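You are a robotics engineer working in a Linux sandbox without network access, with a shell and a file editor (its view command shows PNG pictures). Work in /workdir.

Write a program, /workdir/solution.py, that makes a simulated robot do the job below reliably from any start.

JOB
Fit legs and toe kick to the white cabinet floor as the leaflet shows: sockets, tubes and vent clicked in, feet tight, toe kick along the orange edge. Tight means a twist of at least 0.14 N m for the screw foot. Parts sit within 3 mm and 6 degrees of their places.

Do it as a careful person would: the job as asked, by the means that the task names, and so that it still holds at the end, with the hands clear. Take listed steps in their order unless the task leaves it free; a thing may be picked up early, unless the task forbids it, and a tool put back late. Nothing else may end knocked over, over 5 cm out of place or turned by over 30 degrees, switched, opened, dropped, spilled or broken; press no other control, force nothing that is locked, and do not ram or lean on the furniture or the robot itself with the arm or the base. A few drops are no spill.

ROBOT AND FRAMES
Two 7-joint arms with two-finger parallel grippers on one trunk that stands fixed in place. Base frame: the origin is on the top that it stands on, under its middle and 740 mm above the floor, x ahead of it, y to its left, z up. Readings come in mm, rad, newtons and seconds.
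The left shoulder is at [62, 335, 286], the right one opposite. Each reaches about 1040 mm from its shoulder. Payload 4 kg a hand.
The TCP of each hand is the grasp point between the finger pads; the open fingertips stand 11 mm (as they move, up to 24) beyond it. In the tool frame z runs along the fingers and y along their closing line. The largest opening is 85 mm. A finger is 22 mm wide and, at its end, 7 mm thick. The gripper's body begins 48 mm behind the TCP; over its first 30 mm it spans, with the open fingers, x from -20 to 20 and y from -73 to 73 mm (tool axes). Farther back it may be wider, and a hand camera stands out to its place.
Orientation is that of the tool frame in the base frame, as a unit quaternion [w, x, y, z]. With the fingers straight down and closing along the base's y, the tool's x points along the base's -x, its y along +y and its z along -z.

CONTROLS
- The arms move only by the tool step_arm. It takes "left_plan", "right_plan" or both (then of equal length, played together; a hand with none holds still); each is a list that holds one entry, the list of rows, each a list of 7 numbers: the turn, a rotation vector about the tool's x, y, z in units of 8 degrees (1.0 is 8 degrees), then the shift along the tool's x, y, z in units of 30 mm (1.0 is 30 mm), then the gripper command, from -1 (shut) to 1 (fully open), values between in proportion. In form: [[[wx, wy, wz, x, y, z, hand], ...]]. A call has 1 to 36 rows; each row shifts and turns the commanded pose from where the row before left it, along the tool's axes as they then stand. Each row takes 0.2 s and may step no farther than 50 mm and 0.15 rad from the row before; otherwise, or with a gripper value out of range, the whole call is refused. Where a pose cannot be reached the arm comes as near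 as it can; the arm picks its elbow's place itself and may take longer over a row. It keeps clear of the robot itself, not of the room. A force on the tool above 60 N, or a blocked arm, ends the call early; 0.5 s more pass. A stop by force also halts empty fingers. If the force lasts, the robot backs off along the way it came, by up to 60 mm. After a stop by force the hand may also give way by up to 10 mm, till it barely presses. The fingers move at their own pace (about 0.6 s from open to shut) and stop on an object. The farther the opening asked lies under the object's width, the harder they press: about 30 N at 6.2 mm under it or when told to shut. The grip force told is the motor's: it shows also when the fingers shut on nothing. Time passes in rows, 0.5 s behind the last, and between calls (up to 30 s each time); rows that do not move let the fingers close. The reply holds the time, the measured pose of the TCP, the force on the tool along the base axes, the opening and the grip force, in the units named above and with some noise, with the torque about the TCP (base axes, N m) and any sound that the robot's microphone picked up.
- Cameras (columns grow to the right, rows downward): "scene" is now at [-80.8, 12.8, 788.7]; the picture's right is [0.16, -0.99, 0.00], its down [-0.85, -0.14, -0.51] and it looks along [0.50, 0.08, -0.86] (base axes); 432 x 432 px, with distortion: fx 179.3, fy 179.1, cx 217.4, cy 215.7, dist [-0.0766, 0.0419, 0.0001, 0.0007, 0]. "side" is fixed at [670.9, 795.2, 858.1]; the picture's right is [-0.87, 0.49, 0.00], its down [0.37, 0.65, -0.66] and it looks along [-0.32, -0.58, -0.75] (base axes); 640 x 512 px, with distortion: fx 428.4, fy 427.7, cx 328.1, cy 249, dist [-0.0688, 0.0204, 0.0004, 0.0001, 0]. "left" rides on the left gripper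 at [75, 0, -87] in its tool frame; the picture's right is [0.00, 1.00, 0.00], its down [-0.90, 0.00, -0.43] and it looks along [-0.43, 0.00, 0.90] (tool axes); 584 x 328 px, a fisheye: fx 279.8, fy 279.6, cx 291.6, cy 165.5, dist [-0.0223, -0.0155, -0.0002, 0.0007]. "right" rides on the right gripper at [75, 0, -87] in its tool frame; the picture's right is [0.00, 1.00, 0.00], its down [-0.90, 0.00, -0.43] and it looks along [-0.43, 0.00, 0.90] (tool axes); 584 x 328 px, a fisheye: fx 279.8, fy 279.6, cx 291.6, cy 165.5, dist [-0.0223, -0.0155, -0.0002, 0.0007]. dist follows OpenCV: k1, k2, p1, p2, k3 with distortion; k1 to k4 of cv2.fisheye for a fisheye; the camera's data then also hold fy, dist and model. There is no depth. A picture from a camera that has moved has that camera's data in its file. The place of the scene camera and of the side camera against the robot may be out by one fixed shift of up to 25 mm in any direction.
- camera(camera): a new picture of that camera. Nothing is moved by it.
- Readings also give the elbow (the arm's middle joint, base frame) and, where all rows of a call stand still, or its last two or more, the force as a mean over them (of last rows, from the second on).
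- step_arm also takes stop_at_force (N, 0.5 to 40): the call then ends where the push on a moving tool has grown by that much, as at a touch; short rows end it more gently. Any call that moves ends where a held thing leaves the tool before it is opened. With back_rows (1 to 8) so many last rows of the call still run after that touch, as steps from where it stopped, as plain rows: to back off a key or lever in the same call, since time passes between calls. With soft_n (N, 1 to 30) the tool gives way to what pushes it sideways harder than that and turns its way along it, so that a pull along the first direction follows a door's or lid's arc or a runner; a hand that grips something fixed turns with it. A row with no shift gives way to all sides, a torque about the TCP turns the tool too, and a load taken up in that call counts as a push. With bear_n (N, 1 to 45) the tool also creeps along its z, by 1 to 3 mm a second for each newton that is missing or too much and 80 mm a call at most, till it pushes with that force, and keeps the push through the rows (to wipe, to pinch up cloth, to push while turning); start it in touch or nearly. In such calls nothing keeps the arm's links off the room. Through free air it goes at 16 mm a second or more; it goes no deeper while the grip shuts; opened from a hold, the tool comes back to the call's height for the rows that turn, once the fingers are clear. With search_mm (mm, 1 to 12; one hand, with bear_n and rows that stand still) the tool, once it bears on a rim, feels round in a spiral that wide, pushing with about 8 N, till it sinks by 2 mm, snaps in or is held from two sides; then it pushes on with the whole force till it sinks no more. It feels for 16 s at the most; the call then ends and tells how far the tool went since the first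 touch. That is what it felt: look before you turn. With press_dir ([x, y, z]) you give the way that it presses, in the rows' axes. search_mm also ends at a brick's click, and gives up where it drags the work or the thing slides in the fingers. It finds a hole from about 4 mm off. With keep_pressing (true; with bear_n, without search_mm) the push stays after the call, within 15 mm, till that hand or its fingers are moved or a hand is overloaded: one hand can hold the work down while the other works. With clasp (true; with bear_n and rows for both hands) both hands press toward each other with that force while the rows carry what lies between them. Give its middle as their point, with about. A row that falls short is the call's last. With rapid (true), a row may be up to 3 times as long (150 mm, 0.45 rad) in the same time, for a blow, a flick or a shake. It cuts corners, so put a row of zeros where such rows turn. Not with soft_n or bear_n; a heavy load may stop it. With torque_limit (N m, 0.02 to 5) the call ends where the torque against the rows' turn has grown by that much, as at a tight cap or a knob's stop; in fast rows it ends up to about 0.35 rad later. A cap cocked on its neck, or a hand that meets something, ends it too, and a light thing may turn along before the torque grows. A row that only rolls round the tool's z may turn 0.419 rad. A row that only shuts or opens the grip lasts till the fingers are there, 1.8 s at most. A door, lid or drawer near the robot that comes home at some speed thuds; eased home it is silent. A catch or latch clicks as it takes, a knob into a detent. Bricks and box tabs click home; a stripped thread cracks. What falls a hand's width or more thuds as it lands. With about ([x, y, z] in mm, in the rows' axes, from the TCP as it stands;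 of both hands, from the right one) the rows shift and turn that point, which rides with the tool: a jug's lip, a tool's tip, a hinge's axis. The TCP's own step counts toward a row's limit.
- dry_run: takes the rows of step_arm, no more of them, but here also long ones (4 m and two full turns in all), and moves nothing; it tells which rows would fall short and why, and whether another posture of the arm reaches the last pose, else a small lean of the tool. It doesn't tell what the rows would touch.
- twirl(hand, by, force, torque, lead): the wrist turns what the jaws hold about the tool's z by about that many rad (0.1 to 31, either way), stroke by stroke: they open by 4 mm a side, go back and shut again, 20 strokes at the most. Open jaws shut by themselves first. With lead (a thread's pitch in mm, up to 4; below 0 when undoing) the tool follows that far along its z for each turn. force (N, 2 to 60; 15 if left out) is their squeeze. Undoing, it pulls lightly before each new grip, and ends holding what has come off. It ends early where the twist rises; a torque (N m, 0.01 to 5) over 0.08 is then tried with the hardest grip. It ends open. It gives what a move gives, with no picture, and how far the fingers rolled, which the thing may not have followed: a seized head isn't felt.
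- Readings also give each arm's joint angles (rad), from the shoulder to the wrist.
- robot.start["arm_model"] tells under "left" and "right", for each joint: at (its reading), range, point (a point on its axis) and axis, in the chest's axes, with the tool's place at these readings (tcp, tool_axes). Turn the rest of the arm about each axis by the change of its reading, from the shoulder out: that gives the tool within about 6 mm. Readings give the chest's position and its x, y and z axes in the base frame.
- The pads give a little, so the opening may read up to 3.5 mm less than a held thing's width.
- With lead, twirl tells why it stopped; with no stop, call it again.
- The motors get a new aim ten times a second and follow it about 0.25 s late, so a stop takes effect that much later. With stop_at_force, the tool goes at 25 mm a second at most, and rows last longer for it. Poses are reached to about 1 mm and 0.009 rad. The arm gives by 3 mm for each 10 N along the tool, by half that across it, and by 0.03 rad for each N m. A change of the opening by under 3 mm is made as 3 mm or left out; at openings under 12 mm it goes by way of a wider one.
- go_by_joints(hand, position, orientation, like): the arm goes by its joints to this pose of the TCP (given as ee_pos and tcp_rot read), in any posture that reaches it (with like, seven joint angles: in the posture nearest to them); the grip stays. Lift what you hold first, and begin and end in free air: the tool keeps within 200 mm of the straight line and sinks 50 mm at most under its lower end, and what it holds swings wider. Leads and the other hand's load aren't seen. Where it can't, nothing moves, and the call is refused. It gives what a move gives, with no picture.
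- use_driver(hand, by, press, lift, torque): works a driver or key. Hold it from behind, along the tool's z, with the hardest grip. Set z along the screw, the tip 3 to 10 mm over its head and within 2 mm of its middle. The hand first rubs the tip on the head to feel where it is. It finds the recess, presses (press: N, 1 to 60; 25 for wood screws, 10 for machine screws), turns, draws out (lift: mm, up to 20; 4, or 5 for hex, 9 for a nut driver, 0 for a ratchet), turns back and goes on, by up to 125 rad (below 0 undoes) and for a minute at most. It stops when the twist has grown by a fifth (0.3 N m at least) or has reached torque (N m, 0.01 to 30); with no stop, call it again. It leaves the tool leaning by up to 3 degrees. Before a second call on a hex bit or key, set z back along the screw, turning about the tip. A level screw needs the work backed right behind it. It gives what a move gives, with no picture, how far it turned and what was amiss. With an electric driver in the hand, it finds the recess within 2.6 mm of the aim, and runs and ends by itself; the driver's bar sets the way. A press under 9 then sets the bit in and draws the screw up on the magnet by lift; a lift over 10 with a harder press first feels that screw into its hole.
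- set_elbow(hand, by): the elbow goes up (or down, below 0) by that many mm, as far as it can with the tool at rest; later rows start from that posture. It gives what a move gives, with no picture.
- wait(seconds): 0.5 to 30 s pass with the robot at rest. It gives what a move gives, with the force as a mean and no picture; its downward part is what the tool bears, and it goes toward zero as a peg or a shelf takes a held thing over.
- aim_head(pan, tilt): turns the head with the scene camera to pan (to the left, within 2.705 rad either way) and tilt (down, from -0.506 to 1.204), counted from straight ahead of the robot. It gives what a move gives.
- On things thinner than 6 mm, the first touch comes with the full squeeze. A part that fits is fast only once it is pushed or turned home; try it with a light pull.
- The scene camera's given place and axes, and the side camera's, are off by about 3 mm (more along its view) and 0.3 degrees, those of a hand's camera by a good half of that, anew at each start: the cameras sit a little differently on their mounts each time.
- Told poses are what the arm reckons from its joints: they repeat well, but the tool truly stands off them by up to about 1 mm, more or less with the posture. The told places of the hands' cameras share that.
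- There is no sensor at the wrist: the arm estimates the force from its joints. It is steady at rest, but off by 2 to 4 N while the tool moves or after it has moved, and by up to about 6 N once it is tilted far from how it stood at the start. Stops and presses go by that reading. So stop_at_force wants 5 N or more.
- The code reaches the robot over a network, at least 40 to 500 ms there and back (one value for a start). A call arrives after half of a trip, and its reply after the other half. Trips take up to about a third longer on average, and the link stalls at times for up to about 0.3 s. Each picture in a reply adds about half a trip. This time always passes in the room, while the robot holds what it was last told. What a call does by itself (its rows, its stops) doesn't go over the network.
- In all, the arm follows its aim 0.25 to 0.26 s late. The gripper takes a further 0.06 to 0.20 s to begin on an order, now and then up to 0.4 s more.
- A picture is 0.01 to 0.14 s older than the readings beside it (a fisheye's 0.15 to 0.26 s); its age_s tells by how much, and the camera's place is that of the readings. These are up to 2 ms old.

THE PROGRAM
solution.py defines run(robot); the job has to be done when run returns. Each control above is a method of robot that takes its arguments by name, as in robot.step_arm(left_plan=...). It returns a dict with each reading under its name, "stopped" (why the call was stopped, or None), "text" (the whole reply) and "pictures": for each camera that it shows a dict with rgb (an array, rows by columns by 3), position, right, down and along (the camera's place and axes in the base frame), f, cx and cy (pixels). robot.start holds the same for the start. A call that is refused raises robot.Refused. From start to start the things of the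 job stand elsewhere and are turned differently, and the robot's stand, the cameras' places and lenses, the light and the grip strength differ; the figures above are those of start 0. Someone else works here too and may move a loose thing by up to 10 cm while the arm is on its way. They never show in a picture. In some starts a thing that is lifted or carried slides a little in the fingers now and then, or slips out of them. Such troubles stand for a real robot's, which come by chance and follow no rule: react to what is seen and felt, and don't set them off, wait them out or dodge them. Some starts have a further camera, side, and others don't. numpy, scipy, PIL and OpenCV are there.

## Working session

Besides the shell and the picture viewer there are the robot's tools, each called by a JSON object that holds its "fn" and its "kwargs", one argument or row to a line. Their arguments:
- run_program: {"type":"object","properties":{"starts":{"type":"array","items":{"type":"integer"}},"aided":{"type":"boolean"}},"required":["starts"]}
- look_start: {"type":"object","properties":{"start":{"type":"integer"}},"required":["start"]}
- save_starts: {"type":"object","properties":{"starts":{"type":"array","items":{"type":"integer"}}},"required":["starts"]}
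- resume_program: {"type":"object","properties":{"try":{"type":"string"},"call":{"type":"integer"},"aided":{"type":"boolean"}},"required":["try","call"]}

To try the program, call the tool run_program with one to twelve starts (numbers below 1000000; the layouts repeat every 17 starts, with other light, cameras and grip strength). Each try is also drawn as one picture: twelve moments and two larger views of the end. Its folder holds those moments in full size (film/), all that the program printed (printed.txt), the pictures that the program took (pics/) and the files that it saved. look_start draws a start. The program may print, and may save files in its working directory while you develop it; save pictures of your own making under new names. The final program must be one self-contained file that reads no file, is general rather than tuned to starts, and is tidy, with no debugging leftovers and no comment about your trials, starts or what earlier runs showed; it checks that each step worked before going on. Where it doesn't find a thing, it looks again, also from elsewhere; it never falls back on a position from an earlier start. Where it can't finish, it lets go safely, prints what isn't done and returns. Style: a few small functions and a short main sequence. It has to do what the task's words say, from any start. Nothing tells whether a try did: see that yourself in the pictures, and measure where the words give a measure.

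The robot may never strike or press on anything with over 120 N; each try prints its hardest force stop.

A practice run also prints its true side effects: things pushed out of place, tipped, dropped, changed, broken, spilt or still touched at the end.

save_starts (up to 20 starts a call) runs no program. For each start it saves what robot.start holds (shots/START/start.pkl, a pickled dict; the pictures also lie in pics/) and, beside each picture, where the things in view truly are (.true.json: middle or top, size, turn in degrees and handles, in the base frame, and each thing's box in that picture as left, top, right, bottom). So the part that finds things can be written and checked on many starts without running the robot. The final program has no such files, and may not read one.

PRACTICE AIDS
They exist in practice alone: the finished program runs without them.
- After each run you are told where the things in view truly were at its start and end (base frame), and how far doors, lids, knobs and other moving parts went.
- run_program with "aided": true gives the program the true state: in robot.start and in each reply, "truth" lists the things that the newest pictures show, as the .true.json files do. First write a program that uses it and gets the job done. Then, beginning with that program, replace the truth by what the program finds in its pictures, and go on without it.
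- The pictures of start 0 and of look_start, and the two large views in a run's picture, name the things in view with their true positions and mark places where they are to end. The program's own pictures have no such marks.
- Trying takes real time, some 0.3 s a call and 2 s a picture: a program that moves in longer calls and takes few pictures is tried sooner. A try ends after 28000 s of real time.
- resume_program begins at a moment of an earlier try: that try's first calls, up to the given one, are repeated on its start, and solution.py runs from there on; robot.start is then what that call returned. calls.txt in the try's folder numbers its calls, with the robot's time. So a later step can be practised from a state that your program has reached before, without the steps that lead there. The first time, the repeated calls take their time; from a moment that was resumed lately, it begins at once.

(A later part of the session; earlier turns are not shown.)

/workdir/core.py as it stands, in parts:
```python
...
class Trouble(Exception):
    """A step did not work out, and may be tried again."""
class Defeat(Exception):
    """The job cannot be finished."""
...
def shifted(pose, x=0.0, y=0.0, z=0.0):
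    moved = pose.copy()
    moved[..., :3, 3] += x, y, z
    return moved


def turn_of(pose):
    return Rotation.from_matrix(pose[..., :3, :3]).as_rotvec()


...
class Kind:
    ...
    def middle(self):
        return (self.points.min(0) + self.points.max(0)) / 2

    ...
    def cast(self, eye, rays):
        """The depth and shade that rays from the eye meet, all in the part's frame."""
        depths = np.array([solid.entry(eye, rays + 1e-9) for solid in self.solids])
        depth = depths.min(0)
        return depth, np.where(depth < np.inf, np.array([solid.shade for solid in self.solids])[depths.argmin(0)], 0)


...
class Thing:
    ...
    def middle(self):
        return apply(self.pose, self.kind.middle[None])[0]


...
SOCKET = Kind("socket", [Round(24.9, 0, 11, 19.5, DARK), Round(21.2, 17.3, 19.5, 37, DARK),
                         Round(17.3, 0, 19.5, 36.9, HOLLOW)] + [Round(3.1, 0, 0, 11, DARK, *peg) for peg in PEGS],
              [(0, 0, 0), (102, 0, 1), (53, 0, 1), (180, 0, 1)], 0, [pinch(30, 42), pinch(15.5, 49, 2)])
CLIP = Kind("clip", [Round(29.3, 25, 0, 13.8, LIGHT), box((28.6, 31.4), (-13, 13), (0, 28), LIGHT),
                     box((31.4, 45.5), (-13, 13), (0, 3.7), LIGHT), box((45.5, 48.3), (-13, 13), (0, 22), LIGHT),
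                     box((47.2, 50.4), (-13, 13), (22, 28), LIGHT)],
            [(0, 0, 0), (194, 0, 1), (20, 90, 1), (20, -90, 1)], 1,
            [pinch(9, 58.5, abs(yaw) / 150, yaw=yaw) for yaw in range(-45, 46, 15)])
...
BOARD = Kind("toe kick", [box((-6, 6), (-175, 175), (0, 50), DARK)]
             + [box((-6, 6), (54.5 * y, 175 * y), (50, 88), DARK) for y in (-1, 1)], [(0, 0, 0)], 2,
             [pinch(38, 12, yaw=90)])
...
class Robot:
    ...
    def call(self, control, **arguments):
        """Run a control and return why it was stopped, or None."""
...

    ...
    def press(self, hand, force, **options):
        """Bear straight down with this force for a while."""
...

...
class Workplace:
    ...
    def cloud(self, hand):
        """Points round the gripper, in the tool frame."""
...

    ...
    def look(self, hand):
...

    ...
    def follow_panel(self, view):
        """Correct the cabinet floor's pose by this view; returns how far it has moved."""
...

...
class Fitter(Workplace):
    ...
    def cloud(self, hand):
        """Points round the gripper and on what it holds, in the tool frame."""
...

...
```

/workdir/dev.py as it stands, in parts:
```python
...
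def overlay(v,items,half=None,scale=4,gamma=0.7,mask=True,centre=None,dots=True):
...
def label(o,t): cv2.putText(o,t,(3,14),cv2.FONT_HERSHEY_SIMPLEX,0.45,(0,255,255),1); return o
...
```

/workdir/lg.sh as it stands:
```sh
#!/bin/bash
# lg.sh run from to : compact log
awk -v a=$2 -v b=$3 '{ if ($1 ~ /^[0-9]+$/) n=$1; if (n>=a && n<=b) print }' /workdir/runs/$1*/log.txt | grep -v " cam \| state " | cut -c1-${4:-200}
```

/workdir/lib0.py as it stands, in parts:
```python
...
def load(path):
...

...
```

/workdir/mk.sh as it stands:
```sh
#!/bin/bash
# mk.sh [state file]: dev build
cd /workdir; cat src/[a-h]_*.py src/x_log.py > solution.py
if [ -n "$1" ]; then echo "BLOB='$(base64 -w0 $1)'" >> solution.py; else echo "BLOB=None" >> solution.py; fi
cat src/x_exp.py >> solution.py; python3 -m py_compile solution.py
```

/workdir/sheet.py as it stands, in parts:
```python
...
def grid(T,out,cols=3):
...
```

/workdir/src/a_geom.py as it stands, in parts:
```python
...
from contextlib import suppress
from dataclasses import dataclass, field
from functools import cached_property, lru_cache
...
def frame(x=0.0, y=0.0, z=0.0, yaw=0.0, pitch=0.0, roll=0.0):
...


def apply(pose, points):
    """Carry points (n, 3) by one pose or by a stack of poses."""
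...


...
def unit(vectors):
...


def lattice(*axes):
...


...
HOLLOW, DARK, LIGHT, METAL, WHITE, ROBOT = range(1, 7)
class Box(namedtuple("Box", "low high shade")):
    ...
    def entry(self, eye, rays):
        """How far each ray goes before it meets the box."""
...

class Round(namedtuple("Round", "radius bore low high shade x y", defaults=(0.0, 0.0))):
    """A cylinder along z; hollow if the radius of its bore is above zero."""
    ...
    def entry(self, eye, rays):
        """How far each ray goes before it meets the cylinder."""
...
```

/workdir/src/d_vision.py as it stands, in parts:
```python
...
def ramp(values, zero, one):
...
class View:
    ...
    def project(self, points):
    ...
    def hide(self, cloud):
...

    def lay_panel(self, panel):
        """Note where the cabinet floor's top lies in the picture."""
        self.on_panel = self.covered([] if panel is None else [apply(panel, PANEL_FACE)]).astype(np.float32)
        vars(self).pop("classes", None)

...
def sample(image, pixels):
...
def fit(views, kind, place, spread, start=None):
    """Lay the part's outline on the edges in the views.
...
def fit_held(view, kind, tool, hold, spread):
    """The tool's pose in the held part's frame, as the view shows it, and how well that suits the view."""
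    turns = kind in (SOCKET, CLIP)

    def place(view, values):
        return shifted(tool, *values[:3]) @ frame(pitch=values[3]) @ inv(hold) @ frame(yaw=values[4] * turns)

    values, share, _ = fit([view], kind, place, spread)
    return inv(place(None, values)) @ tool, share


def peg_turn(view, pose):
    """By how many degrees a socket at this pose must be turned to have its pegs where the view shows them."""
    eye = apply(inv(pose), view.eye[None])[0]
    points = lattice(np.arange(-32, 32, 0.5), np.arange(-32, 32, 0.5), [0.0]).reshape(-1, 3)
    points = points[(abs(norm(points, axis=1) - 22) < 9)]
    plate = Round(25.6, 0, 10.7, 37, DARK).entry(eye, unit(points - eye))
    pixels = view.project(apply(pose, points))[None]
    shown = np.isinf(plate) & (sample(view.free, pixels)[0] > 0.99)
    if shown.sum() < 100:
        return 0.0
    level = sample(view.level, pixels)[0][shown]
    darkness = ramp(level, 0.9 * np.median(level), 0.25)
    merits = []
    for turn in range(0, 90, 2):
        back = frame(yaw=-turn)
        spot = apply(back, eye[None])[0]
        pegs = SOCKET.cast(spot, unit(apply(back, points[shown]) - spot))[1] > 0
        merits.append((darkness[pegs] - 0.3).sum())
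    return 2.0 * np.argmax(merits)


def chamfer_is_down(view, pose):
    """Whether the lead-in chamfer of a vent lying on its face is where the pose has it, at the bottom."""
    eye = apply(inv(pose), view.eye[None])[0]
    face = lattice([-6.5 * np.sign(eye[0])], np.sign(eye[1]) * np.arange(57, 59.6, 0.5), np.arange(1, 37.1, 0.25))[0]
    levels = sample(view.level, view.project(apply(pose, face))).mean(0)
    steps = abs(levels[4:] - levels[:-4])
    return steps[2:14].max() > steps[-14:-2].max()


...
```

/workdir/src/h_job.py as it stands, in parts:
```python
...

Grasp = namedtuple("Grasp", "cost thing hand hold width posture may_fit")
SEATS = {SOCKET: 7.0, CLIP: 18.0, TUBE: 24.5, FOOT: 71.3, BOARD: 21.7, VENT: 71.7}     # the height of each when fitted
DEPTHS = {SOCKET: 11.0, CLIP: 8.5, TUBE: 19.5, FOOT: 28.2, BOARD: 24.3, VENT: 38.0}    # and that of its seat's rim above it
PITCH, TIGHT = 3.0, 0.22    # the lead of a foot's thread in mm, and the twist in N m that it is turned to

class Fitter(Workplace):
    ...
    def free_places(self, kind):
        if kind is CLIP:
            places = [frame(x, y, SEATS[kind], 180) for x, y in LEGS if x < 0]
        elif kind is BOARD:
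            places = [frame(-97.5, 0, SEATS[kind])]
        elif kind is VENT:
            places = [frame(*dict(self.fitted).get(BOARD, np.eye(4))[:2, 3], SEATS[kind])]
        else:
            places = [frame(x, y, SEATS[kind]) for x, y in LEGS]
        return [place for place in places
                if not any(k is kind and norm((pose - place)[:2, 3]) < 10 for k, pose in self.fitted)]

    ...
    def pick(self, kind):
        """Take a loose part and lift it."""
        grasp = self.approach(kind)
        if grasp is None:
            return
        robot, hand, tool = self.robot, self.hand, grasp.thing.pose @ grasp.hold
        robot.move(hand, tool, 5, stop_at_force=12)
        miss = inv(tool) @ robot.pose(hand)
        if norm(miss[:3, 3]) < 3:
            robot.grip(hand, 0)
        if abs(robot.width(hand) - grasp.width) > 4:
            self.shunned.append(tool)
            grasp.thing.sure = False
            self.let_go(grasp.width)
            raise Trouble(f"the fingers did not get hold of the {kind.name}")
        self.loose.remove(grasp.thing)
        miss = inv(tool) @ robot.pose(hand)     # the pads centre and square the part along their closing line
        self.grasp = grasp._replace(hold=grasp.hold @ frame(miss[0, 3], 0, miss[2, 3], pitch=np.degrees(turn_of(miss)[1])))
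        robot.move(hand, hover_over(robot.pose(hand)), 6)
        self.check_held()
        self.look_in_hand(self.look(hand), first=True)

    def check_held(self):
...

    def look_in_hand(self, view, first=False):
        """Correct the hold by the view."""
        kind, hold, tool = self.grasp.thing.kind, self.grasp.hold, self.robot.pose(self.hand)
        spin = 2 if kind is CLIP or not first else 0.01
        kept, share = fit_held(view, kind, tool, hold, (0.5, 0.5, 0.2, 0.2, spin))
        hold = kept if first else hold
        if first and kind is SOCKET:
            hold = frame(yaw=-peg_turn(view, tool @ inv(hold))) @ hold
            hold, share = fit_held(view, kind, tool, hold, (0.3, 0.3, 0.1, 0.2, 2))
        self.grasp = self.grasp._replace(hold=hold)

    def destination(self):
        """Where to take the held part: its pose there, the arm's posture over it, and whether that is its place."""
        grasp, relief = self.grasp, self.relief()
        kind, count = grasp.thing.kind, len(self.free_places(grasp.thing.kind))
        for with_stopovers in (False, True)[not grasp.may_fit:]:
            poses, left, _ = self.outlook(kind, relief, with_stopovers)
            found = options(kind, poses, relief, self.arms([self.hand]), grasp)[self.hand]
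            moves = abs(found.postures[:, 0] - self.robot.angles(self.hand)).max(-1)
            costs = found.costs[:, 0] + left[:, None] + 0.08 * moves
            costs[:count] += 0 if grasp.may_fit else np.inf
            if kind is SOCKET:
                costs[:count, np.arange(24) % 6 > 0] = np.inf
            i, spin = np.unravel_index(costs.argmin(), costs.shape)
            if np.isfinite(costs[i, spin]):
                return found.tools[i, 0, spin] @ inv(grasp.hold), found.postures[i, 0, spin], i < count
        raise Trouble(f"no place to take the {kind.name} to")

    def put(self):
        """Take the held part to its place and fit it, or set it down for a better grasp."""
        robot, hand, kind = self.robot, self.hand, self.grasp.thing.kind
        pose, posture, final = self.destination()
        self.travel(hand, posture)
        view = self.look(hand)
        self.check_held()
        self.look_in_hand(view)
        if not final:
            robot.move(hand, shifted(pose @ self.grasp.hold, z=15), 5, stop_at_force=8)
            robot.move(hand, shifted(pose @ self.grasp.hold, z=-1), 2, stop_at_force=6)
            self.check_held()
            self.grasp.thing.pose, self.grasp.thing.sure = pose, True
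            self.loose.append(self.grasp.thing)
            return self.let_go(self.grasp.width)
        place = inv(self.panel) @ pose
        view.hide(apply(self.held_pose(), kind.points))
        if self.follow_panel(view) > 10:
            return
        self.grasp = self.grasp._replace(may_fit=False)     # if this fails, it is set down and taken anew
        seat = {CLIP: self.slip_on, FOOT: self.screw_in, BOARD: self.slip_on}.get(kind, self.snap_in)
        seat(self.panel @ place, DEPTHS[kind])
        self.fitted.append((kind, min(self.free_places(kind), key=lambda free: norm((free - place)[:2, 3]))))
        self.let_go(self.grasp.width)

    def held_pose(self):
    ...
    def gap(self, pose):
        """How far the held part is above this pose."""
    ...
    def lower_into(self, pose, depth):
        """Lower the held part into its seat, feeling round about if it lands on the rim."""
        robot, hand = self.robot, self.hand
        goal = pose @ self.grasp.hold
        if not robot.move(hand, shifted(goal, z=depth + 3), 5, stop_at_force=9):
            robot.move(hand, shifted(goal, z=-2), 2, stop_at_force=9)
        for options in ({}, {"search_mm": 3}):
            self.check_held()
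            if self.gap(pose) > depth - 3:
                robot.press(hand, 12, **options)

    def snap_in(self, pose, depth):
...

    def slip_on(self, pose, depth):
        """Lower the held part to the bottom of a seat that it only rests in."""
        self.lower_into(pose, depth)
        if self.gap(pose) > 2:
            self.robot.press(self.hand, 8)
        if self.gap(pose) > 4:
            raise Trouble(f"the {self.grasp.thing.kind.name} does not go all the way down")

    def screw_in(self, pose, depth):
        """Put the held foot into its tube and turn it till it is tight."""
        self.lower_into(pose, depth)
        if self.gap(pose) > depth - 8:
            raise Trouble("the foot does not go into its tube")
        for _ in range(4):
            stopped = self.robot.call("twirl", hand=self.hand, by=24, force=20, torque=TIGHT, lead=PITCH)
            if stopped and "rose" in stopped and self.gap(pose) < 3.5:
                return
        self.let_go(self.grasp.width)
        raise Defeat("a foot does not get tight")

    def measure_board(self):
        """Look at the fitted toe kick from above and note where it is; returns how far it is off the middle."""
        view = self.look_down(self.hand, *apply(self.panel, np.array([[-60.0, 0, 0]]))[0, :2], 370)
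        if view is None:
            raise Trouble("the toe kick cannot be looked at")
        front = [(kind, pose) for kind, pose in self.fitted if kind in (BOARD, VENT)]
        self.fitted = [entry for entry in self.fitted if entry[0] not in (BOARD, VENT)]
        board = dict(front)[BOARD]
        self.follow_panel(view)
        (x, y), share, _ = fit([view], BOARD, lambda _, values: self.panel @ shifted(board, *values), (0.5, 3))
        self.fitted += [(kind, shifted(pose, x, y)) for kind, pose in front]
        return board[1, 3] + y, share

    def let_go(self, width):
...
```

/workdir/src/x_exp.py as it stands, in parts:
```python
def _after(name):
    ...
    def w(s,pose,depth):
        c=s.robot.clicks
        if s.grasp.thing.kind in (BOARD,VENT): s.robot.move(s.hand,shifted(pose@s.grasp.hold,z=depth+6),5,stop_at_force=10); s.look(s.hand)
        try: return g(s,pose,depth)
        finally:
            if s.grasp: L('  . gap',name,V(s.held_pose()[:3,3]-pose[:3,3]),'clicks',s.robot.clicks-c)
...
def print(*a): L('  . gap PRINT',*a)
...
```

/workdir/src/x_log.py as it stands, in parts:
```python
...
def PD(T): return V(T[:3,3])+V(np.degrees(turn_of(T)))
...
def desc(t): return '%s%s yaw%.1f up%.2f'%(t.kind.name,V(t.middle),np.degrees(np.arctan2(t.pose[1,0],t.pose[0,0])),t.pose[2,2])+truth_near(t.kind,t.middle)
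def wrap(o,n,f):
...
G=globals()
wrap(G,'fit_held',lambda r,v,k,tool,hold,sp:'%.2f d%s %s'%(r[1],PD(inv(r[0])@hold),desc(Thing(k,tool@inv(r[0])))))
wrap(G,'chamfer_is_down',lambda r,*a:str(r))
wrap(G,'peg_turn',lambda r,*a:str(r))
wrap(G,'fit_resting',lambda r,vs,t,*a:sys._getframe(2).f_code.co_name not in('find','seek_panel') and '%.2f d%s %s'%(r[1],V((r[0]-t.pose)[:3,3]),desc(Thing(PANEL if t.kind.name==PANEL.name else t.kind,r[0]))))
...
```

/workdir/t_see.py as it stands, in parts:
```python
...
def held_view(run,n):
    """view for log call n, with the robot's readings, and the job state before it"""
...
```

```bash
cd /workdir; ./lg.sh 020_start7 349 372 210 | grep -v "PRINT\|find " | head -24;  ./lg.sh 020_start3 345 362 210 | grep -v "PRINT\|find " | head -24
```

```text
349 753 step r (135.6,136.0,99.3) F(-0,-0,1) w30.8  
  . fit_held 0.79 d(0.0,-0.1,0.2)(0.0,0.1,-0.0) tube(138.6,143.7,85.2) yaw-28.5 up0.00 T(-0.4,-0.3,0.2) y-22.0 t90 
  . destination tube(142.0,88.0,15.7) yaw-0.0 up0.00 final=False q(1.4,0.5,-0.0,1.9,0.0,0.7,1.8) [4s]
352 764 go_b r (150.2,92.7,99.8) F(-2,-1,2) w0.0  stopp:stopped (right): the held thing left the tool
  !! TROUBLE the arm stopped on its way: stopped (right hand): the held thing left the tool; the commanded pose is now the measured one
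353 765 step r (150.3,92.6,99.6) F(-2,-0,2) w60.5  
354 768 go_b r (164.9,32.7,225.9) F(0,1,1) w60.5  
357 771 go_b r (164.8,152.9,225.3) F(-0,-0,1) w60.5  
  . choose 1.7 right tube(125.7,86.3,15.7) yaw-20.0 up0.00 T(-0.3,-0.7,-0.3) y160.0 t89 fit=True w31 toolz(-0.47,0.17,-0.87) hold(-14,-0,66) 
360 775 step r (165.1,152.5,225.5) F(0,0,1) w41.1  
361 778 go_b r (153.0,76.2,100.6) F(0,0,1) w41.1  
  . fit_resting 0.93 d(0.2,0.1,-0.0) tube(125.9,86.4,15.7) yaw-20.1 up0.00 T(-0.1,-0.6,-0.3) y160.0 t89 
364 783 step r (153.2,75.7,28.5) F(0,0,4) w41.1 stop=12 
365 784 step r (153.1,75.7,28.8) F(-1,1,5) w31.2  
366 788 step r (153.1,76.7,98.3) F(0,-2,-1) w31.2  
  . fit_held 0.69 d(-0.2,-0.3,-0.0)(-0.0,-0.1,0.0) tube(125.8,86.6,85.2) yaw27.5 up0.00 T(-0.2,-0.4,0.2) y68.0 t90 
  . destination tube(401.7,-14.5,62.0) yaw-74.1 up1.00 final=True q(1.1,1.1,0.0,1.0,0.6,1.9,0.6) 
369 792 go_b r (152.8,76.4,298.4) F(0,0,1) w31.2  
370 798 go_b r (398.4,-1.9,211.1) F(-3,-0,1) w31.2  
371 799 go_b r (398.0,-1.8,161.0) F(-1,1,3) w31.2  
345 901 step r (399.9,-60.6,192.0) F(-0,1,0) w60.5  
346 907 go_b r (328.0,-681.2,119.4) F(-1,2,1) w60.5  
  . fit_resting 0.83 d(1.2,1.1,0.0) foot(329.1,-679.9,21.7) yaw0.0 up1.00 T(1.1,0.1,-0.3) y173.0 t0 
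349 912 step r (328.9,-679.7,48.7) F(-2,2,3) w60.5 stop=12 
350 913 step r (328.7,-680.1,49.2) F(-2,2,4) w50.5  
351 916 step r (328.6,-679.5,118.7) F(-1,2,1) w31.3  stopp:row 12 (right): the held thing left the tool
  !! TROUBLE the foot has slipped out
352 918 step r (328.6,-679.6,118.7) F(-1,2,1) w60.5  
353 923 go_b r (314.2,-739.3,226.5) F(-1,2,1) w60.5  
356 926 go_b r (314.0,-619.8,225.8) F(1,-0,2) w60.5  
  . choose 0.1 right foot(329.4,-679.7,21.7) yaw0.0 up1.00 T(1.4,-0.7,-0.3) y-180.0 t0 fit=True w50 toolz(-0.00,-0.00,-1.00) hold(0,0,49) 
359 930 step r (314.0,-619.8,225.6) F(1,0,2) w60.5  
360 934 go_b r (329.6,-679.4,119.0) F(-0,2,2) w60.5  
  . fit_resting 0.89 d(-0.6,0.3,0.0) foot(328.9,-679.3,21.7) yaw0.0 up1.00 T(0.9,-0.3,-0.3) y-180.0 t0 
```

```bash
cd /workdir; for s in 1 3 7 9; do echo == $s; grep "choose.*socket\|peg_turn\|fit_held.*socket\|sear=\|destination socket" runs/020_start$s/log.txt | python3 -c "
import sys,re
o=''
for l in sys.stdin:
    if 'choose' in l: print(o); o=re.search(r'toolz\S+ hold\S+',l)[0]+' '+re.search(r'up\S+',l)[0]
    elif 'peg_t' in l: o+=' peg'+l.split()[2]
    elif 'fit_held' in l:
        m=re.search(r'held (\S+) .* yaw(\S+) .* y(\S+) t',l)
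        if m: o+=' [%s %.1f]'%(m[1],(float(m[2])-float(m[3])+45)%90-45)
    elif 'sear=' in l: o+=' SEARCH'+l.split()[0]
print(o)
"; done
```

```text
== 1

toolz(-0.22,-0.13,-0.97) hold(3,2,45) up1.00 [0.46 -10.8] peg12.0 [0.50 0.5] [0.63 0.8]
toolz(-0.18,0.18,-0.97) hold(3,-3,45) up1.00 [0.26 -19.0] peg20.0 [0.35 0.6] [0.68 0.2]
toolz(-0.13,0.48,-0.87) hold(2,-9,46) up1.00 [0.63 -37.8] peg38.0 [0.68 0.3] [0.57 0.3]
toolz(-0.00,-0.50,-0.87) hold(0,9,46) up1.00 [0.32 -23.8] peg24.0 [0.51 0.7] [0.33 1.3]
== 3

toolz(-0.26,0.00,-0.97) hold(4,0,45) up1.00 [0.62 -0.8] peg0.0 [0.63 -0.1] [0.72 -0.5]
toolz(-0.25,0.07,-0.97) hold(4,-1,45) up1.00 [0.49 35.9] peg54.0 [0.56 0.7] [0.71 1.3]
toolz(-0.25,-0.07,-0.97) hold(4,1,45) up1.00 [0.74 -42.7] peg42.0 [0.81 -1.0] [0.24 -1.2]
toolz(-0.25,0.07,-0.97) hold(4,-1,45) up1.00 [0.59 -15.1] peg16.0 [0.63 0.2] [0.27 -0.7]
== 7

toolz(-0.26,0.00,-0.97) hold(4,0,45) up1.00 [0.61 -9.4] peg8.0 [0.65 -0.8] [0.75 -0.9]
toolz(-0.25,-0.07,-0.97) hold(4,1,45) up1.00 [0.55 42.0] peg46.0 [0.61 -2.2] [0.59 -2.1]
toolz(-0.25,0.07,-0.97) hold(4,-1,45) up1.00 [0.72 -2.2] peg2.0 [0.75 0.1] [0.67 0.1]
toolz(-0.25,-0.43,-0.87) hold(5,8,46) up1.00 [0.69 -9.0] peg0.0 [0.69 -9.0] [0.32 -8.2] SEARCH143 [0.32 -33.9]
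toolz(0.14,0.00,-0.99) hold(7,13,45) up0.60
toolz(0.18,0.18,-0.97) hold(-3,-3,45) up1.00 [0.41 -14.1] peg16.0 [0.48 2.2] [0.38 1.8] SEARCH488
== 9

toolz(-0.26,0.00,-0.97) hold(4,0,45) up1.00 [0.43 29.8] peg62.0 [0.55 2.0] [0.67 2.2] SEARCH73
toolz(-0.22,-0.13,-0.97) hold(3,2,45) up1.00 [0.42 -26.1] peg26.0 [0.49 -0.1] [0.62 -0.5] [0.69 0.1]
toolz(-0.48,0.13,-0.87) hold(9,-2,46) up1.00 [0.47 -0.7] peg18.0 [0.57 17.3] [0.41 16.6] SEARCH119 [0.34 17.1]
toolz(-0.22,0.13,-0.97) hold(3,-2,45) up1.00 [0.43 17.1] peg72.0 [0.50 -0.3] [0.61 -0.3] SEARCH147
toolz(-0.25,-0.43,-0.87) hold(5,8,46) up1.00 [0.60 2.9] peg88.0 [0.71 0.3] [0.54 1.0]
```

```bash
cd /workdir; grep -B2 "peg_turn" runs/020_start7/log.txt runs/020_start9/log.txt | grep " cam " | cut -c1-50; python3 - <<'E'
from t_see import *
T=[]
for run,n in (('020_start7',134),('020_start7',139),('020_start9',110),('020_start9',115),('020_start9',66),('020_start9',69)):
    try: v,j=held_view(run,n)
    except KeyError: print('no',run,n); continue
    g=v.after.grasp or j.grasp; p=v.tool@inv(g.hold)
    T.append(label(overlay(v,[(SOCKET,p)],gamma=0.55,dots=False),run[4:]+' %d'%n))
grid(T,'v/a.png',3)
E
```

```text
runs/020_start7/log.txt-68 cam left
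runs/020_start7/log.txt-90 cam left
runs/020_start7/log.txt-113 cam right
runs/020_start7/log.txt-134 cam left
runs/020_start7/log.txt-178 cam left
runs/020_start9/log.txt-66 cam left
runs/020_start9/log.txt-87 cam left
runs/020_start9/log.txt-112 cam right
runs/020_start9/log.txt-140 cam right
runs/020_start9/log.txt-163 cam left
no 020_start9 110
```

View /workdir/v/a.png

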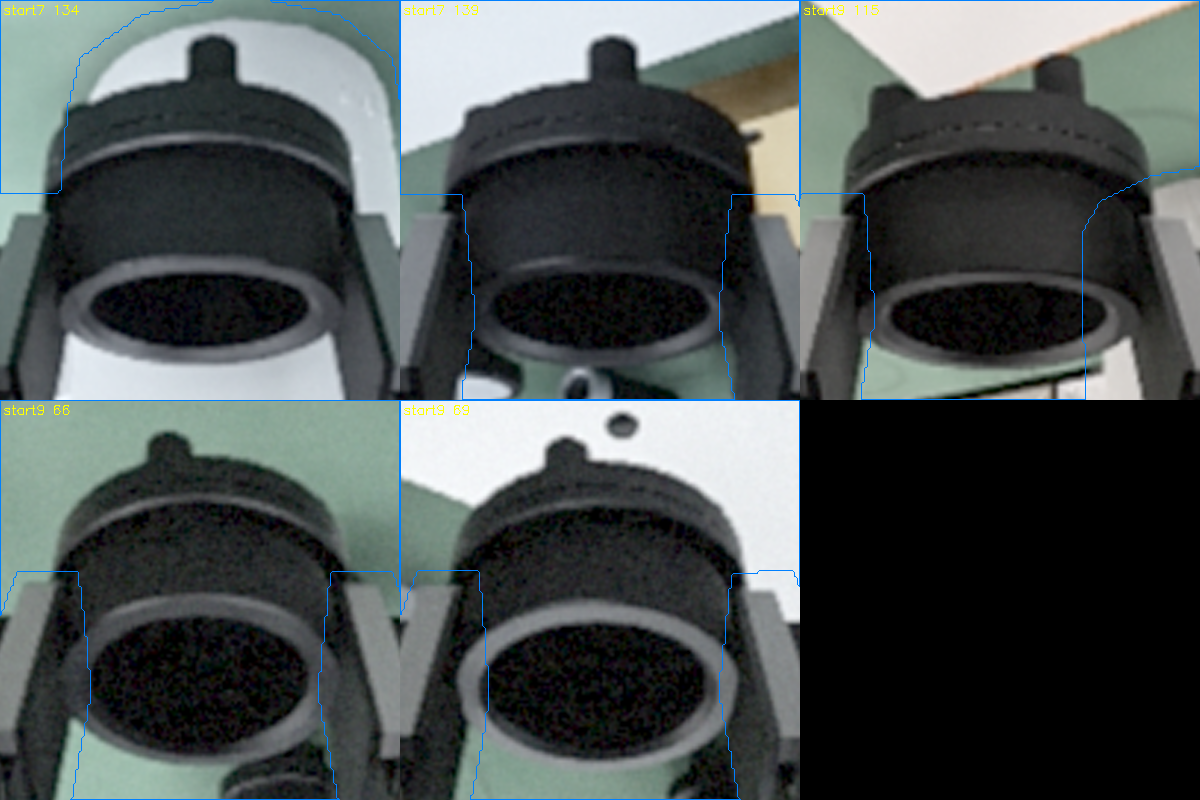

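```bash
cd /workdir; grep -n "does not go into" runs/020_start1/log.txt | head -1; grep -B19 -A16 "TROUBLE the foot does not go" runs/020_start1/log.txt | grep -v "state\|PRINT" | cut -c1-170
```

```text
443:  !! TROUBLE the foot does not go into its tube
333 955 go_b l (520.6,-81.3,168.6) F(1,0,-0) w60.8  
334 956 go_b l (521.1,-81.4,119.5) F(1,1,1) w60.8  
336 cam left
  . fit_resting 0.83 d(-0.9,-1.3,0.0) foot(519.7,-82.7,21.7) yaw0.0 up1.00 T(-0.3,0.3,-0.3) y15.0 t0 
337 962 step l (518.6,-82.5,48.4) F(1,1,1) w60.8 stop=12 
338 964 step l (518.7,-82.6,48.9) F(1,1,1) w49.1  
339 967 step l (518.6,-82.3,118.4) F(1,0,-0) w49.1  
341 cam left
  . fit_held 0.91 d(-0.2,0.9,-0.0)(-0.0,-0.0,0.0) foot(519.9,-81.8,90.7) yaw-0.1 up1.00 T(-0.1,1.2,-0.3) y15.0 t0 
  . destination foot(334.4,297.0,93.0) yaw90.0 up1.00 final=True q(0.1,0.1,0.0,2.2,0.0,0.9,1.7) 
342 973 go_b l (334.9,295.2,240.5) F(1,2,-0) w49.1  
343 974 go_b l (334.3,295.3,189.3) F(1,0,0) w49.1  
345 cam left
  . fit_held 0.79 d(-1.2,-0.8,-0.0)(-0.0,0.0,0.0) foot(335.1,297.5,162.6) yaw90.0 up1.00 T(0.1,1.5,-0.4) y105.0 t1 
  . fit_resting 0.60 d(-0.2,0.5,-0.0) cabinet floor(275.3,172.5,9.0) yaw-0.5 up1.00 T(0.3,1.5,0.0) y-90.0 t0 
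  . fit_resting 0.61 d(-0.3,0.5,-0.0) cabinet floor(275.2,172.5,9.0) yaw-0.5 up1.00 T(0.2,1.5,0.0) y-90.0 t0 
346 980 step l (336.6,296.1,151.9) F(2,0,0) w49.1 stop=9 
347 982 step l (336.3,295.5,144.2) F(-2,-0,-0) w49.1 stop=9 stopp:row 7 (left): F
  !! TROUBLE the foot does not go into its tube
  . gap screw_in (0.2,0.0,24.0) clicks 0
348 985 step l (336.4,296.0,188.4) F(2,0,-1) w49.1  
  . destination foot(190.0,-110.0,21.7) yaw75.0 up1.00 final=False q(1.3,0.6,-0.0,1.7,0.0,0.8,0.8) 
349 989 go_b l (335.9,295.2,238.7) F(2,0,-2) w49.1  
350 992 go_b l (190.0,-111.7,168.9) F(2,1,0) w49.1  
351 994 go_b l (189.8,-111.7,118.8) F(2,-1,1) w49.1  
353 cam left
  . fit_held 0.93 d(-1.0,-0.3,0.0)(-0.0,0.1,-0.0) foot(190.5,-109.4,91.9) yaw75.2 up1.00 T(0.5,0.6,-0.1) y90.0 t1 
354 999 step l (190.4,-111.2,63.5) F(1,1,1) w49.1 stop=8 
355 1002 step l (189.9,-112.2,48.9) F(0,2,4) w49.1 stop=6 
356 1003 step l (190.1,-112.2,47.3) F(1,2,1) w60.8  
357 1005 step l (190.1,-112.0,118.2) F(1,0,-1) w60.8  
359 cam left
  . gap after foot(215.2,48.0,93.0) yaw-0.5 up1.00 T(-0.8,1.0,-0.0) y179.0 t0
```

```bash
cd /workdir; grep -h -B3 "left the tool" runs/01*/log.txt | grep -v "TROUB\|state" | cut -c1-170 | tail -12; ./lg.sh 020_start9 66 76 200 | tail -9;  ./lg.sh 020_start9 140 150 200 | tail -11
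```

```text
  . destination foot(404.5,272.9,89.2) yaw65.1 up1.00 final=True q(0.2,0.3,0.0,2.0,0.0,0.9,2.6) 
491 1378 go_b l (379.1,159.3,326.9) F(2,1,-1) w0.0 dq(0.1,0.2,-0.0,-0.6,-0.3,0.9,-0.1)  stopp:stopped (left): the held thing left the tool heard:thud
  . fit_resting 0.96 d(-0.1,-0.1,-0.0) cabinet floor(334.2,155.4,9.0) yaw2.8 up1.00 T(1.2,0.4,0.0) y-87.0 t0 
70 175 step l (388.5,280.0,66.6) F(-0,0,0) w41.6 stop=9 
71 176 step l (388.9,278.5,63.0) F(-1,-2,0) w41.6 stop=9 stopp:row 6 (left): F
72 179 step l (388.8,279.0,62.5) F(0,-1,12) w41.6 bear=12 
73 196 step l (389.3,287.8,56.5) F(-9,-2,10) w41.6 bear=12 sear=3 the l:[0.3, 8.6, -5.8]
74 198 step l (388.9,287.6,52.6) F(-10,-2,21) w41.6 bear=22 heard:snap
  . gap snap_in (0.3,8.5,-0.2) clicks 1
75 200 step l (388.8,287.5,52.6) F(-0,0,-0) w52.8  
76 202 step l (392.8,289.3,114.7) F(-0,0,-1) w52.8  
  . fit_held 0.61 d(0.3,-0.2,-0.2)(-0.1,-0.1,-0.3) socket(262.1,47.7,95.4) yaw88.7 up1.00 T(0.1,0.7,0.4) y179.0 t0 
  . fit_resting 0.88 d(-0.5,-1.3,0.0) cabinet floor(324.0,169.2,9.0) yaw-1.6 up1.00 T(1.0,1.2,0.0) y-92.0 t0 
  . fit_resting 0.88 d(-0.5,-1.3,0.0) cabinet floor(324.0,169.2,9.0) yaw-1.7 up1.00 T(1.0,1.2,0.0) y-92.0 t0 
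144 350 step r (266.8,44.8,67.1) F(-1,2,4) w42.9 stop=9 
145 352 step r (267.2,45.1,63.8) F(-0,2,4) w42.9 stop=9 stopp:row 5 (right): F
146 354 step r (267.4,45.3,63.7) F(0,0,12) w42.9 bear=12 
147 358 step r (264.0,43.8,57.3) F(-1,2,2) w42.9 bear=12 sear=3 stopp:row 8 (right): it sank and bears again, or is held from two sides the r:[-3.5, -1.3, -6.4]
148 361 step r (264.2,44.1,53.4) F(1,-1,22) w42.9 bear=22 heard:snap
  . gap snap_in (-1.3,0.1,0.4) clicks 1
149 363 step r (264.3,44.1,53.3) F(1,3,4) w51.5  
150 365 step r (262.7,41.7,114.2) F(-1,2,1) w51.5  
```

```bash
cd /workdir; python3 -c "
import pickle
c=pickle.load(open('runs/020_start3/cams.pk','rb')); R=c[max(c)]
print({k:v for k,v in R.items() if not k.startswith(('left_','right_','chest','head','joints'))})" | cut -c1-900
```

```text
{'stopped': None, 'time_s': 1067.2, 'truth': [{'name': 'cabinet floor', 'centre': [339.0, -186.0, 9.0], 'size': [360.0, 226.0, 18.0], 'yaw': -92.0, 'tilt': 0, 'foot_top_z': [0.0, 18.0]}, {'name': 'toe kick clip', 'centre': [267.0, -310.0, 32.0], 'size': [57.0, 78.0, 28.0], 'yaw': -91.0, 'tilt': 0, 'foot_top_z': [18.0, 46.0]}, {'name': 'toe kick clip', 'centre': [274.0, -59.0, 32.0], 'size': [57.0, 78.0, 28.0], 'yaw': -92.0, 'tilt': 0, 'foot_top_z': [18.0, 46.0]}, {'name': 'toe kick board', 'centre': [515.0, -470.0, 50.0], 'size': [350.0, 12.0, 88.0], 'yaw': -90.0, 'tilt': 0, 'foot_top_z': [6.0, 94.0]}, {'name': 'leg socket', 'centre': [277.0, -309.0, 26.0], 'size': [48.0, 48.0, 37.0], 'yaw': -2.0, 'tilt': 0, 'foot_top_z': [7.0, 44.0]}, {'name': 'leg tube', 'centre': [283.0, -59.0, 62.0], 'size': [31.0, 31.0, 75.0], 'yaw': 43.0, 'tilt': 1, 'foot_top_z': [24.0, 100.0]}, {'name': 'screw foo
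```

```bash
cd /workdir; python3 -c "
import pickle
c=pickle.load(open('runs/020_start3/cams.pk','rb')); R=c[max(c)]
print({k:v for k,v in R.items() if not k.startswith(('left_','right_','chest','head','joints','truth'))})" | cut -c1-900
```

```text
{'stopped': None, 'time_s': 1067.2, "left joints allow a turn about the tool's z of": [1.222, -5.236], "right joints allow a turn about the tool's z of": [1.745, -5.934], 'taken': '', 'stopped in row 6 (left hand)': "the force on the tool changed by as much as was asked; the commanded pose now lies on the row's line, as far along as the tool got", 'heard': 'snap', 'stopped in row 7 (left hand)': "the force on the tool changed by as much as was asked; the commanded pose now lies on the row's line, as far along as the tool got", 'stopped in row 8 (left hand)': "the force on the tool changed by as much as was asked; the commanded pose now lies on the row's line, as far along as the tool got", 'stopped in row 5 (left hand)': "the force on the tool changed by as much as was asked; the commanded pose now lies on the row's line, as far along as the tool got", 'stopped in row 13 (right hand)': "
```

```bash
cd /workdir; python3 -c "
import pickle
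c=pickle.load(open('runs/020_start3/cams.pk','rb')); R=c[max(c)]
print({k:v for k,v in R.items() if k.startswith(('fing','strok'))})"
```

```text
{'fingers rolled': 0.035, 'strokes': 2}
```

```bash
cd /workdir; python3 - <<'E'
p='src/d_vision.py'; s=open(p).read()
a=s.index('def peg_turn'); b=s.index('def chamfer_is_down')
s=s[:a]+'''PEG_TURNS = np.arange(-44, 46, 2)


def peg_merits(view, pose):
    """For each of PEG_TURNS, how much speaks for the pegs of a socket at this pose standing turned by so much."""
    eye = apply(inv(pose), view.eye[None])[0]
    points = lattice(np.arange(-40, 40, 0.5), np.arange(-40, 40, 0.5), [0.0])[:, :, 0]
    pixels = view.project(apply(pose, points))
    shown = np.isinf(Round(25.6, 0, 10.7, 37, DARK).entry(eye, unit(points - eye))) & (sample(view.free, pixels) > 0.99)
    darkness = ramp(sample(view.level, pixels), 0.6, 0.35) * shown
    usual = cv2.blur(darkness, (41, 41)) / (cv2.blur(1.0 * shown, (41, 41)) + 1e-6)
    evidence = darkness * -np.log(np.clip(usual, 0.2, 1)) - (1 - darkness)      # a dark backdrop says nothing
    shown &= abs(norm(points, axis=-1) - 22) < 9
    merits = []
    for back in (frame(yaw=-turn) for turn in PEG_TURNS):
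        spot = apply(back, eye[None])[0]
        merits.append(evidence[shown][SOCKET.cast(spot, unit(apply(back, points[shown]) - spot))[1] > 0].sum())
    return np.array(merits)


'''+s[b:]
s=s.replace('''    def lay_panel(self, panel):''','''    def close_up(self):
        """The same view for what the hand holds, which only its own fingers can hide."""
        view = copy(self)
        view.hidden = [cloud for cloud in self.hidden if norm(cloud.mean(0) - self.eye) < 150]
        vars(view).pop("free", None)
        return view

    def lay_panel(self, panel):''')
open(p,'w').write(s)
p='src/a_geom.py'; s=open(p).read()
s=s.replace("from dataclasses","from copy import copy\nfrom dataclasses")
open(p,'w').write(s)
E
cat > t_peg.py <<'E'
from t_see import *
for run in sys.argv[1:]:
  for d in sorted(glob.glob(f'runs/{run}*')):
    d=d[5:]; n=0; out=''
    L=open(f'runs/{d}/log.txt').read().split('\n'); cams=pickle.load(open(f'runs/{d}/cams.pk','rb'))
    for a,b in zip(L,L[1:]):
        if ' cam ' in a and 'fit_held' in b and 'socket' in b and 'up1.00' in b:
            n=int(a.split()[0]); v,j=held_view(d+'/' if 0 else d,n); g=j.grasp or v.after.grasp
            if not g: continue
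            p=v.tool@inv(g.hold); t=min((t for t in cams[n]['truth'] if t['name']=='leg socket'),key=lambda t:norm(np.array(t['centre'])-p[:3,3]))
            m=peg_merits(v.close_up(),p); yaw=np.degrees(np.arctan2(p[1,0],p[0,0])); k=m.argmax()
            err=(yaw+PEG_TURNS[k]-t['yaw']+45)%90-45; far=abs((PEG_TURNS-PEG_TURNS[k]+45)%90-45)>9
            h=frame(yaw=-PEG_TURNS[k])@g.hold; h,sh=fit_held(v.close_up(),SOCKET,v.tool,h,(0.3,0.3,0.1,0.2,2)); p=v.tool@inv(h)
            out+=' %d:%.0f/%.1f(%d,%d)'%(n,err,(np.degrees(np.arctan2(p[1,0],p[0,0]))-t['yaw']+45)%90-45,m[k],m[far].max())
    print(d,out)
E
python3 t_peg.py 020
```

```text
020_start1  67:1/0.2(113,2) 70:1/0.8(80,-15) 88:1/0.6(133,13) 91:-2/-0.6(51,-13) 108:0/0.3(422,103) 112:-0/0.3(438,125) 130:1/1.1(412,124) 135:1/1.3(331,53)
020_start3  64:-0/-0.0(123,-4) 67:-1/-0.5(13,-49) 83:1/0.9(135,12) 86:-1/-0.1(117,-9) 103:-1/-1.3(131,12) 107:-3/-2.4(100,-10) 124:0/-0.6(148,27) 127:-4/-3.7(142,7)
020_start7  68:-1/-0.5(127,-1) 74:1/-0.1(92,-21) 90:-2/-2.3(147,29) 93:-0/-0.3(156,15) 113:0/0.1(102,-8) 116:-0/0.1(30,-36) 134:1/1.4(293,19) 139:1/1.4(235,-17) 178:2/2.5(142,21) 182:-0/0.3(33,-20)
020_start9  66:2/2.1(141,26) 69:2/2.0(29,-20) 87:-0/-0.1(116,-6) 90:2/0.6(55,-25) 93:-2/-0.4(20,-37) 112:3/3.1(188,46) 115:3/2.1(247,74) 125:3/2.7(201,26) 140:-0/0.0(93,-19) 143:-1/-0.3(119,-10) 163:0/0.6(433,120) 166:2/2.3(345,47)
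```

```bash
cd /workdir; cat > t_peg.py <<'E'
from t_see import *
E=[]
SP=[(0.3,0.3,0.1,0.2,2),(1,1,0.3,0.2,3),(2,2,1,0.5,3),(1.5,1.5,3,0.2,3)]
for run in sys.argv[1:]:
  for d in sorted(glob.glob(f'runs/{run}*')):
    d=d[5:]; n=0; out=''
    if not os.path.exists(f'runs/{d}/cams.pk'): continue
    L=open(f'runs/{d}/log.txt').read().split('\n'); cams=pickle.load(open(f'runs/{d}/cams.pk','rb'))
    for a,b in zip(L,L[1:]):
        if ' cam ' in a and 'fit_held' in b and 'socket' in b and 'up1.00' in b:
            n=int(a.split()[0]); v,j=held_view(d,n); g=j.grasp or v.after.grasp
            if not g: continue
            v=v.close_up()
            p=v.tool@inv(g.hold); t=min((t for t in cams[n]['truth'] if t['name']=='leg socket'),key=lambda t:norm(np.array(t['centre'])-p[:3,3]))
            m=peg_merits(v,p); k=m.argmax(); e=[]
            for sp in SP:
                h=frame(yaw=-PEG_TURNS[k])@g.hold; h,sh=fit_held(v,SOCKET,v.tool,h,sp); p=v.tool@inv(h)
                e.append((np.degrees(np.arctan2(p[1,0],p[0,0]))-t['yaw']+45)%90-45); dd=apply(p,SOCKET.middle[None])[0]-t['centre']
            E.append(e+[j.grasp is None]); out+=' %d:%s'%(n,'/'.join('%.0f'%x for x in e))
    print(d,out)
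E=np.array(E); 
for f in (1,0): print(f,np.sqrt((E[E[:,-1]==f]**2).mean(0)))
E
python3 t_peg.py 020
```

```text
020_start1  67:0/0/0/0 70:1/1/1/1 88:1/1/1/1 91:-1/-0/-0/-0 108:0/0/0/0 112:0/1/0/0 130:1/1/1/1 135:1/1/1/1
020_start3  64:-0/0/0/0 67:-1/-0/-0/-0 83:1/1/1/1 86:-0/0/0/0 103:-1/-1/-2/-1 107:-2/-2/-2/-3 124:-1/-1/-1/-1 127:-4/-2/-2/-2
020_start7  68:-1/-0/-0/-1 74:-0/-1/-0/-1 90:-2/-2/-3/-2 93:-0/-1/-0/-1 113:0/0/-0/0 116:0/0/-0/-0 134:1/1/1/1 139:1/2/1/1 178:3/3/3/3 182:0/1/0/0
020_start9  66:2/2/2/2 69:2/2/2/2 87:-0/-0/-0/-0 90:1/-0/-0/-0 93:-0/-0/0/-0 112:3/2/2/2 115:2/0/0/0 125:3/2/2/2 140:0/0/0/0 143:-0/-0/-0/-0 163:1/1/1/1 166:2/2/1/2
1 [1.36 1.35 1.43 1.38 1.  ]
0 [1.51 1.16 1.11 1.22 0.  ]
```

```bash
cd /workdir; python3 - <<'E'
p='src/d_vision.py'; s=open(p).read()
a=s.index('PEG_TURNS = '); b=s.index('def chamfer_is_down')
s=s[:a]+'''def peg_turn(view, tool, hold):
    """By how many degrees a held socket must be turned to have its pegs where the view shows them."""
    pose = tool @ inv(hold)
    eye = apply(inv(pose), view.eye[None])[0]
    points = lattice(np.arange(-40, 40, 0.5), np.arange(-40, 40, 0.5), [0.0])[:, :, 0]
    pixels = view.project(apply(pose, points))
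    shown = np.isinf(Round(25.6, 0, 10.7, 37, DARK).entry(eye, unit(points - eye))) & (sample(view.free, pixels) > 0.99)
    darkness = ramp(sample(view.level, pixels), 0.6, 0.35) * shown
    usual = cv2.blur(darkness, (41, 41)) / (cv2.blur(1.0 * shown, (41, 41)) + 1e-6)
    evidence = darkness * -np.log(np.clip(usual, 0.2, 1)) - (1 - darkness)      # a dark backdrop says nothing
    shown &= abs(norm(points, axis=-1) - 22) < 9

    def merit(turn):
        back = frame(yaw=-turn)
        spot = apply(back, eye[None])[0]
        return evidence[shown][SOCKET.cast(spot, unit(apply(back, points[shown]) - spot))[1] > 0].sum()

    rough = frame(yaw=-max(range(-44, 46, 2), key=merit)) @ hold
    return np.degrees(turn_of(hold @ inv(fit_held(view, SOCKET, tool, rough, (1, 1, 0.3, 0.01, 3))))[2])


'''+s[b:]
s=s.replace('''    """The tool's pose in the held part's frame, as the view shows it, and how well that suits the view."""
    turns = kind in (SOCKET, CLIP)

    def place(view, values):
        return shifted(tool, *values[:3]) @ frame(pitch=values[3]) @ inv(hold) @ frame(yaw=values[4] * turns)

    values, share, _ = fit([view], kind, place, spread)
    return inv(place(None, values)) @ tool, share
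''','''    """The tool's pose in the held part's frame, as the view shows it."""
    def place(view, values):
        return shifted(tool, *values[:3]) @ frame(pitch=values[3]) @ inv(hold) @ frame(yaw=values[4])

    return inv(place(None, fit([view], kind, place, spread)[0])) @ tool
''')
open(p,'w').write(s)

p='src/h_job.py'; s=open(p).read()
a=s.index('    def look_in_hand'); b=s.index('    def destination')
s=s[:a]+'''    def look_in_hand(self):
        """Correct the hold by a look at the part."""
        kind, view = self.grasp.thing.kind, self.look(self.hand).close_up()
        spread = (0.5, 0.5, 0.2, 0.2, 2 if kind is CLIP else 0.01)
        self.grasp = self.grasp._replace(hold=fit_held(view, kind, self.robot.pose(self.hand), self.grasp.hold, spread))
        if kind is SOCKET:
            self.follow_pegs(view)

    def follow_pegs(self, view):
        """Correct the held socket's turn by the view, going halfway if it is near to the known one; returns that."""
        turn = peg_turn(view, self.robot.pose(self.hand), self.grasp.hold)
        near = abs(turn) < 6 and self.grasp.turn_seen
        self.grasp = self.grasp._replace(hold=frame(yaw=-turn / (1 + near)) @ self.grasp.hold, turn_seen=True)
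        return near

'''+s[b:]
s=s.replace('self.look_in_hand(self.look(hand), first=True)','self.look_in_hand()')
s=s.replace('"cost thing hand hold width posture may_fit")','"cost thing hand hold width posture may_fit turn_seen", defaults=[False])')
s=s.replace('''        self.check_held()
        self.look_in_hand(view)
        if not final:''','''        self.check_held()
        if not final:''')
s=s.replace('''        place = inv(self.panel) @ pose
        view.hide(apply(self.held_pose(), kind.points))
        if self.follow_panel(view) > 10:
            return
        self.grasp = self.grasp._replace(may_fit=False)     # if this fails, it is set down and taken anew
''','''        place = inv(self.panel) @ pose
        if kind is SOCKET and not self.follow_pegs(view.close_up()):
            return
        view.hide(apply(self.held_pose(), kind.points))
        if self.follow_panel(view) > 10:
            return
        self.grasp = self.grasp._replace(may_fit=kind is BOARD)     # after a failure a small part is taken anew
''')
s=s.replace('''        for options in ({}, {"search_mm": 3}):
            self.check_held()
            if self.gap(pose) > depth - 3:
                robot.press(hand, 12, **options)
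''','''        for least, options in ((3, {}), (0.7 * depth, {"search_mm": 3})):
            self.check_held()
            if self.gap(pose) > least:
                robot.press(hand, 12, **options)
''')
a=s.index('    def slip_on'); b=s.index('    def measure_board')
s=s[:a]+'''    def slip_on(self, pose, depth):
        """Lower the held part to the bottom of a seat that it only rests in."""
        self.lower_into(pose, depth)
        if self.gap(pose) > 0.6 * depth:
            raise Trouble(f"the {self.grasp.thing.kind.name} does not go all the way down")

    def screw_in(self, pose, depth):
        """Put the held foot into its tube and turn it till it is tight."""
        self.lower_into(pose, depth)
        if self.gap(pose) > 0.7 * depth:
            raise Trouble("the foot does not go into its tube")
        rolled = 0
        for _ in range(4):
            stopped = self.robot.call("twirl", hand=self.hand, by=24, force=20, torque=TIGHT, lead=PITCH)
            rolled += self.robot.reading["fingers rolled"]
            if stopped and "rose" in stopped and rolled > 0.75 * THREAD:
                return
        self.let_go(self.grasp.width)
        raise Defeat("a foot does not get tight")

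'''+s[b:]
s=s.replace('''PITCH, TIGHT = 3.0, 0.22    # the lead of a foot's thread in mm, and the twist in N m that it is turned to''','''PITCH, THREAD, TIGHT = 3.0, 18.5, 0.22      # a foot's lead in mm, its turn to the stop in rad, and the twist in N m''')
s=s.replace('frame(-97.5, 0, SEATS[kind])','frame(-98, 0, SEATS[kind])')
open(p,'w').write(s)
p='src/x_log.py'; s=open(p).read()
s=s.replace('''lambda r,v,k,tool,hold,sp:'%.2f d%s %s'%(r[1],PD(inv(r[0])@hold),desc(Thing(k,tool@inv(r[0])))))''','''lambda r,v,k,tool,hold,sp:'d%s %s'%(PD(inv(r)@hold),desc(Thing(k,tool@inv(r)))))''').replace("wrap(G,'peg_turn',lambda r,*a:str(r))","wrap(G,'peg_turn',lambda r,*a:'%.1f'%r)")
open(p,'w').write(s)
p='src/x_exp.py'; s=open(p).read()
s=s.replace('''        c=s.robot.clicks
''','''        c=s.robot.clicks; L('  . hover',desc(Thing(s.grasp.thing.kind,s.held_pose())))
''').replace('stop_at_force=10); s.look(s.hand)',"stop_at_force=10); s.look(s.hand); L('  . low',desc(Thing(s.grasp.thing.kind,s.held_pose())))")
open(p,'w').write(s)
E
./mk.sh; python3 - <<'E'
from t_see import *
import time
for d,n in (('020_start7',134),('020_start9',112),('020_start9',115),('020_start1',88)):
    v,j=held_view(d,n); g=j.grasp or v.after.grasp; t=time.time(); print(peg_turn(v.close_up(),v.tool,g.hold),time.time()-t)
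E
```

```text
10.492069147808687 0.12348484992980957
-14.912224851604508 0.12322521209716797
-16.724315747444738 0.12432289123535156
0.1181013190408282 0.1076211929321289
```

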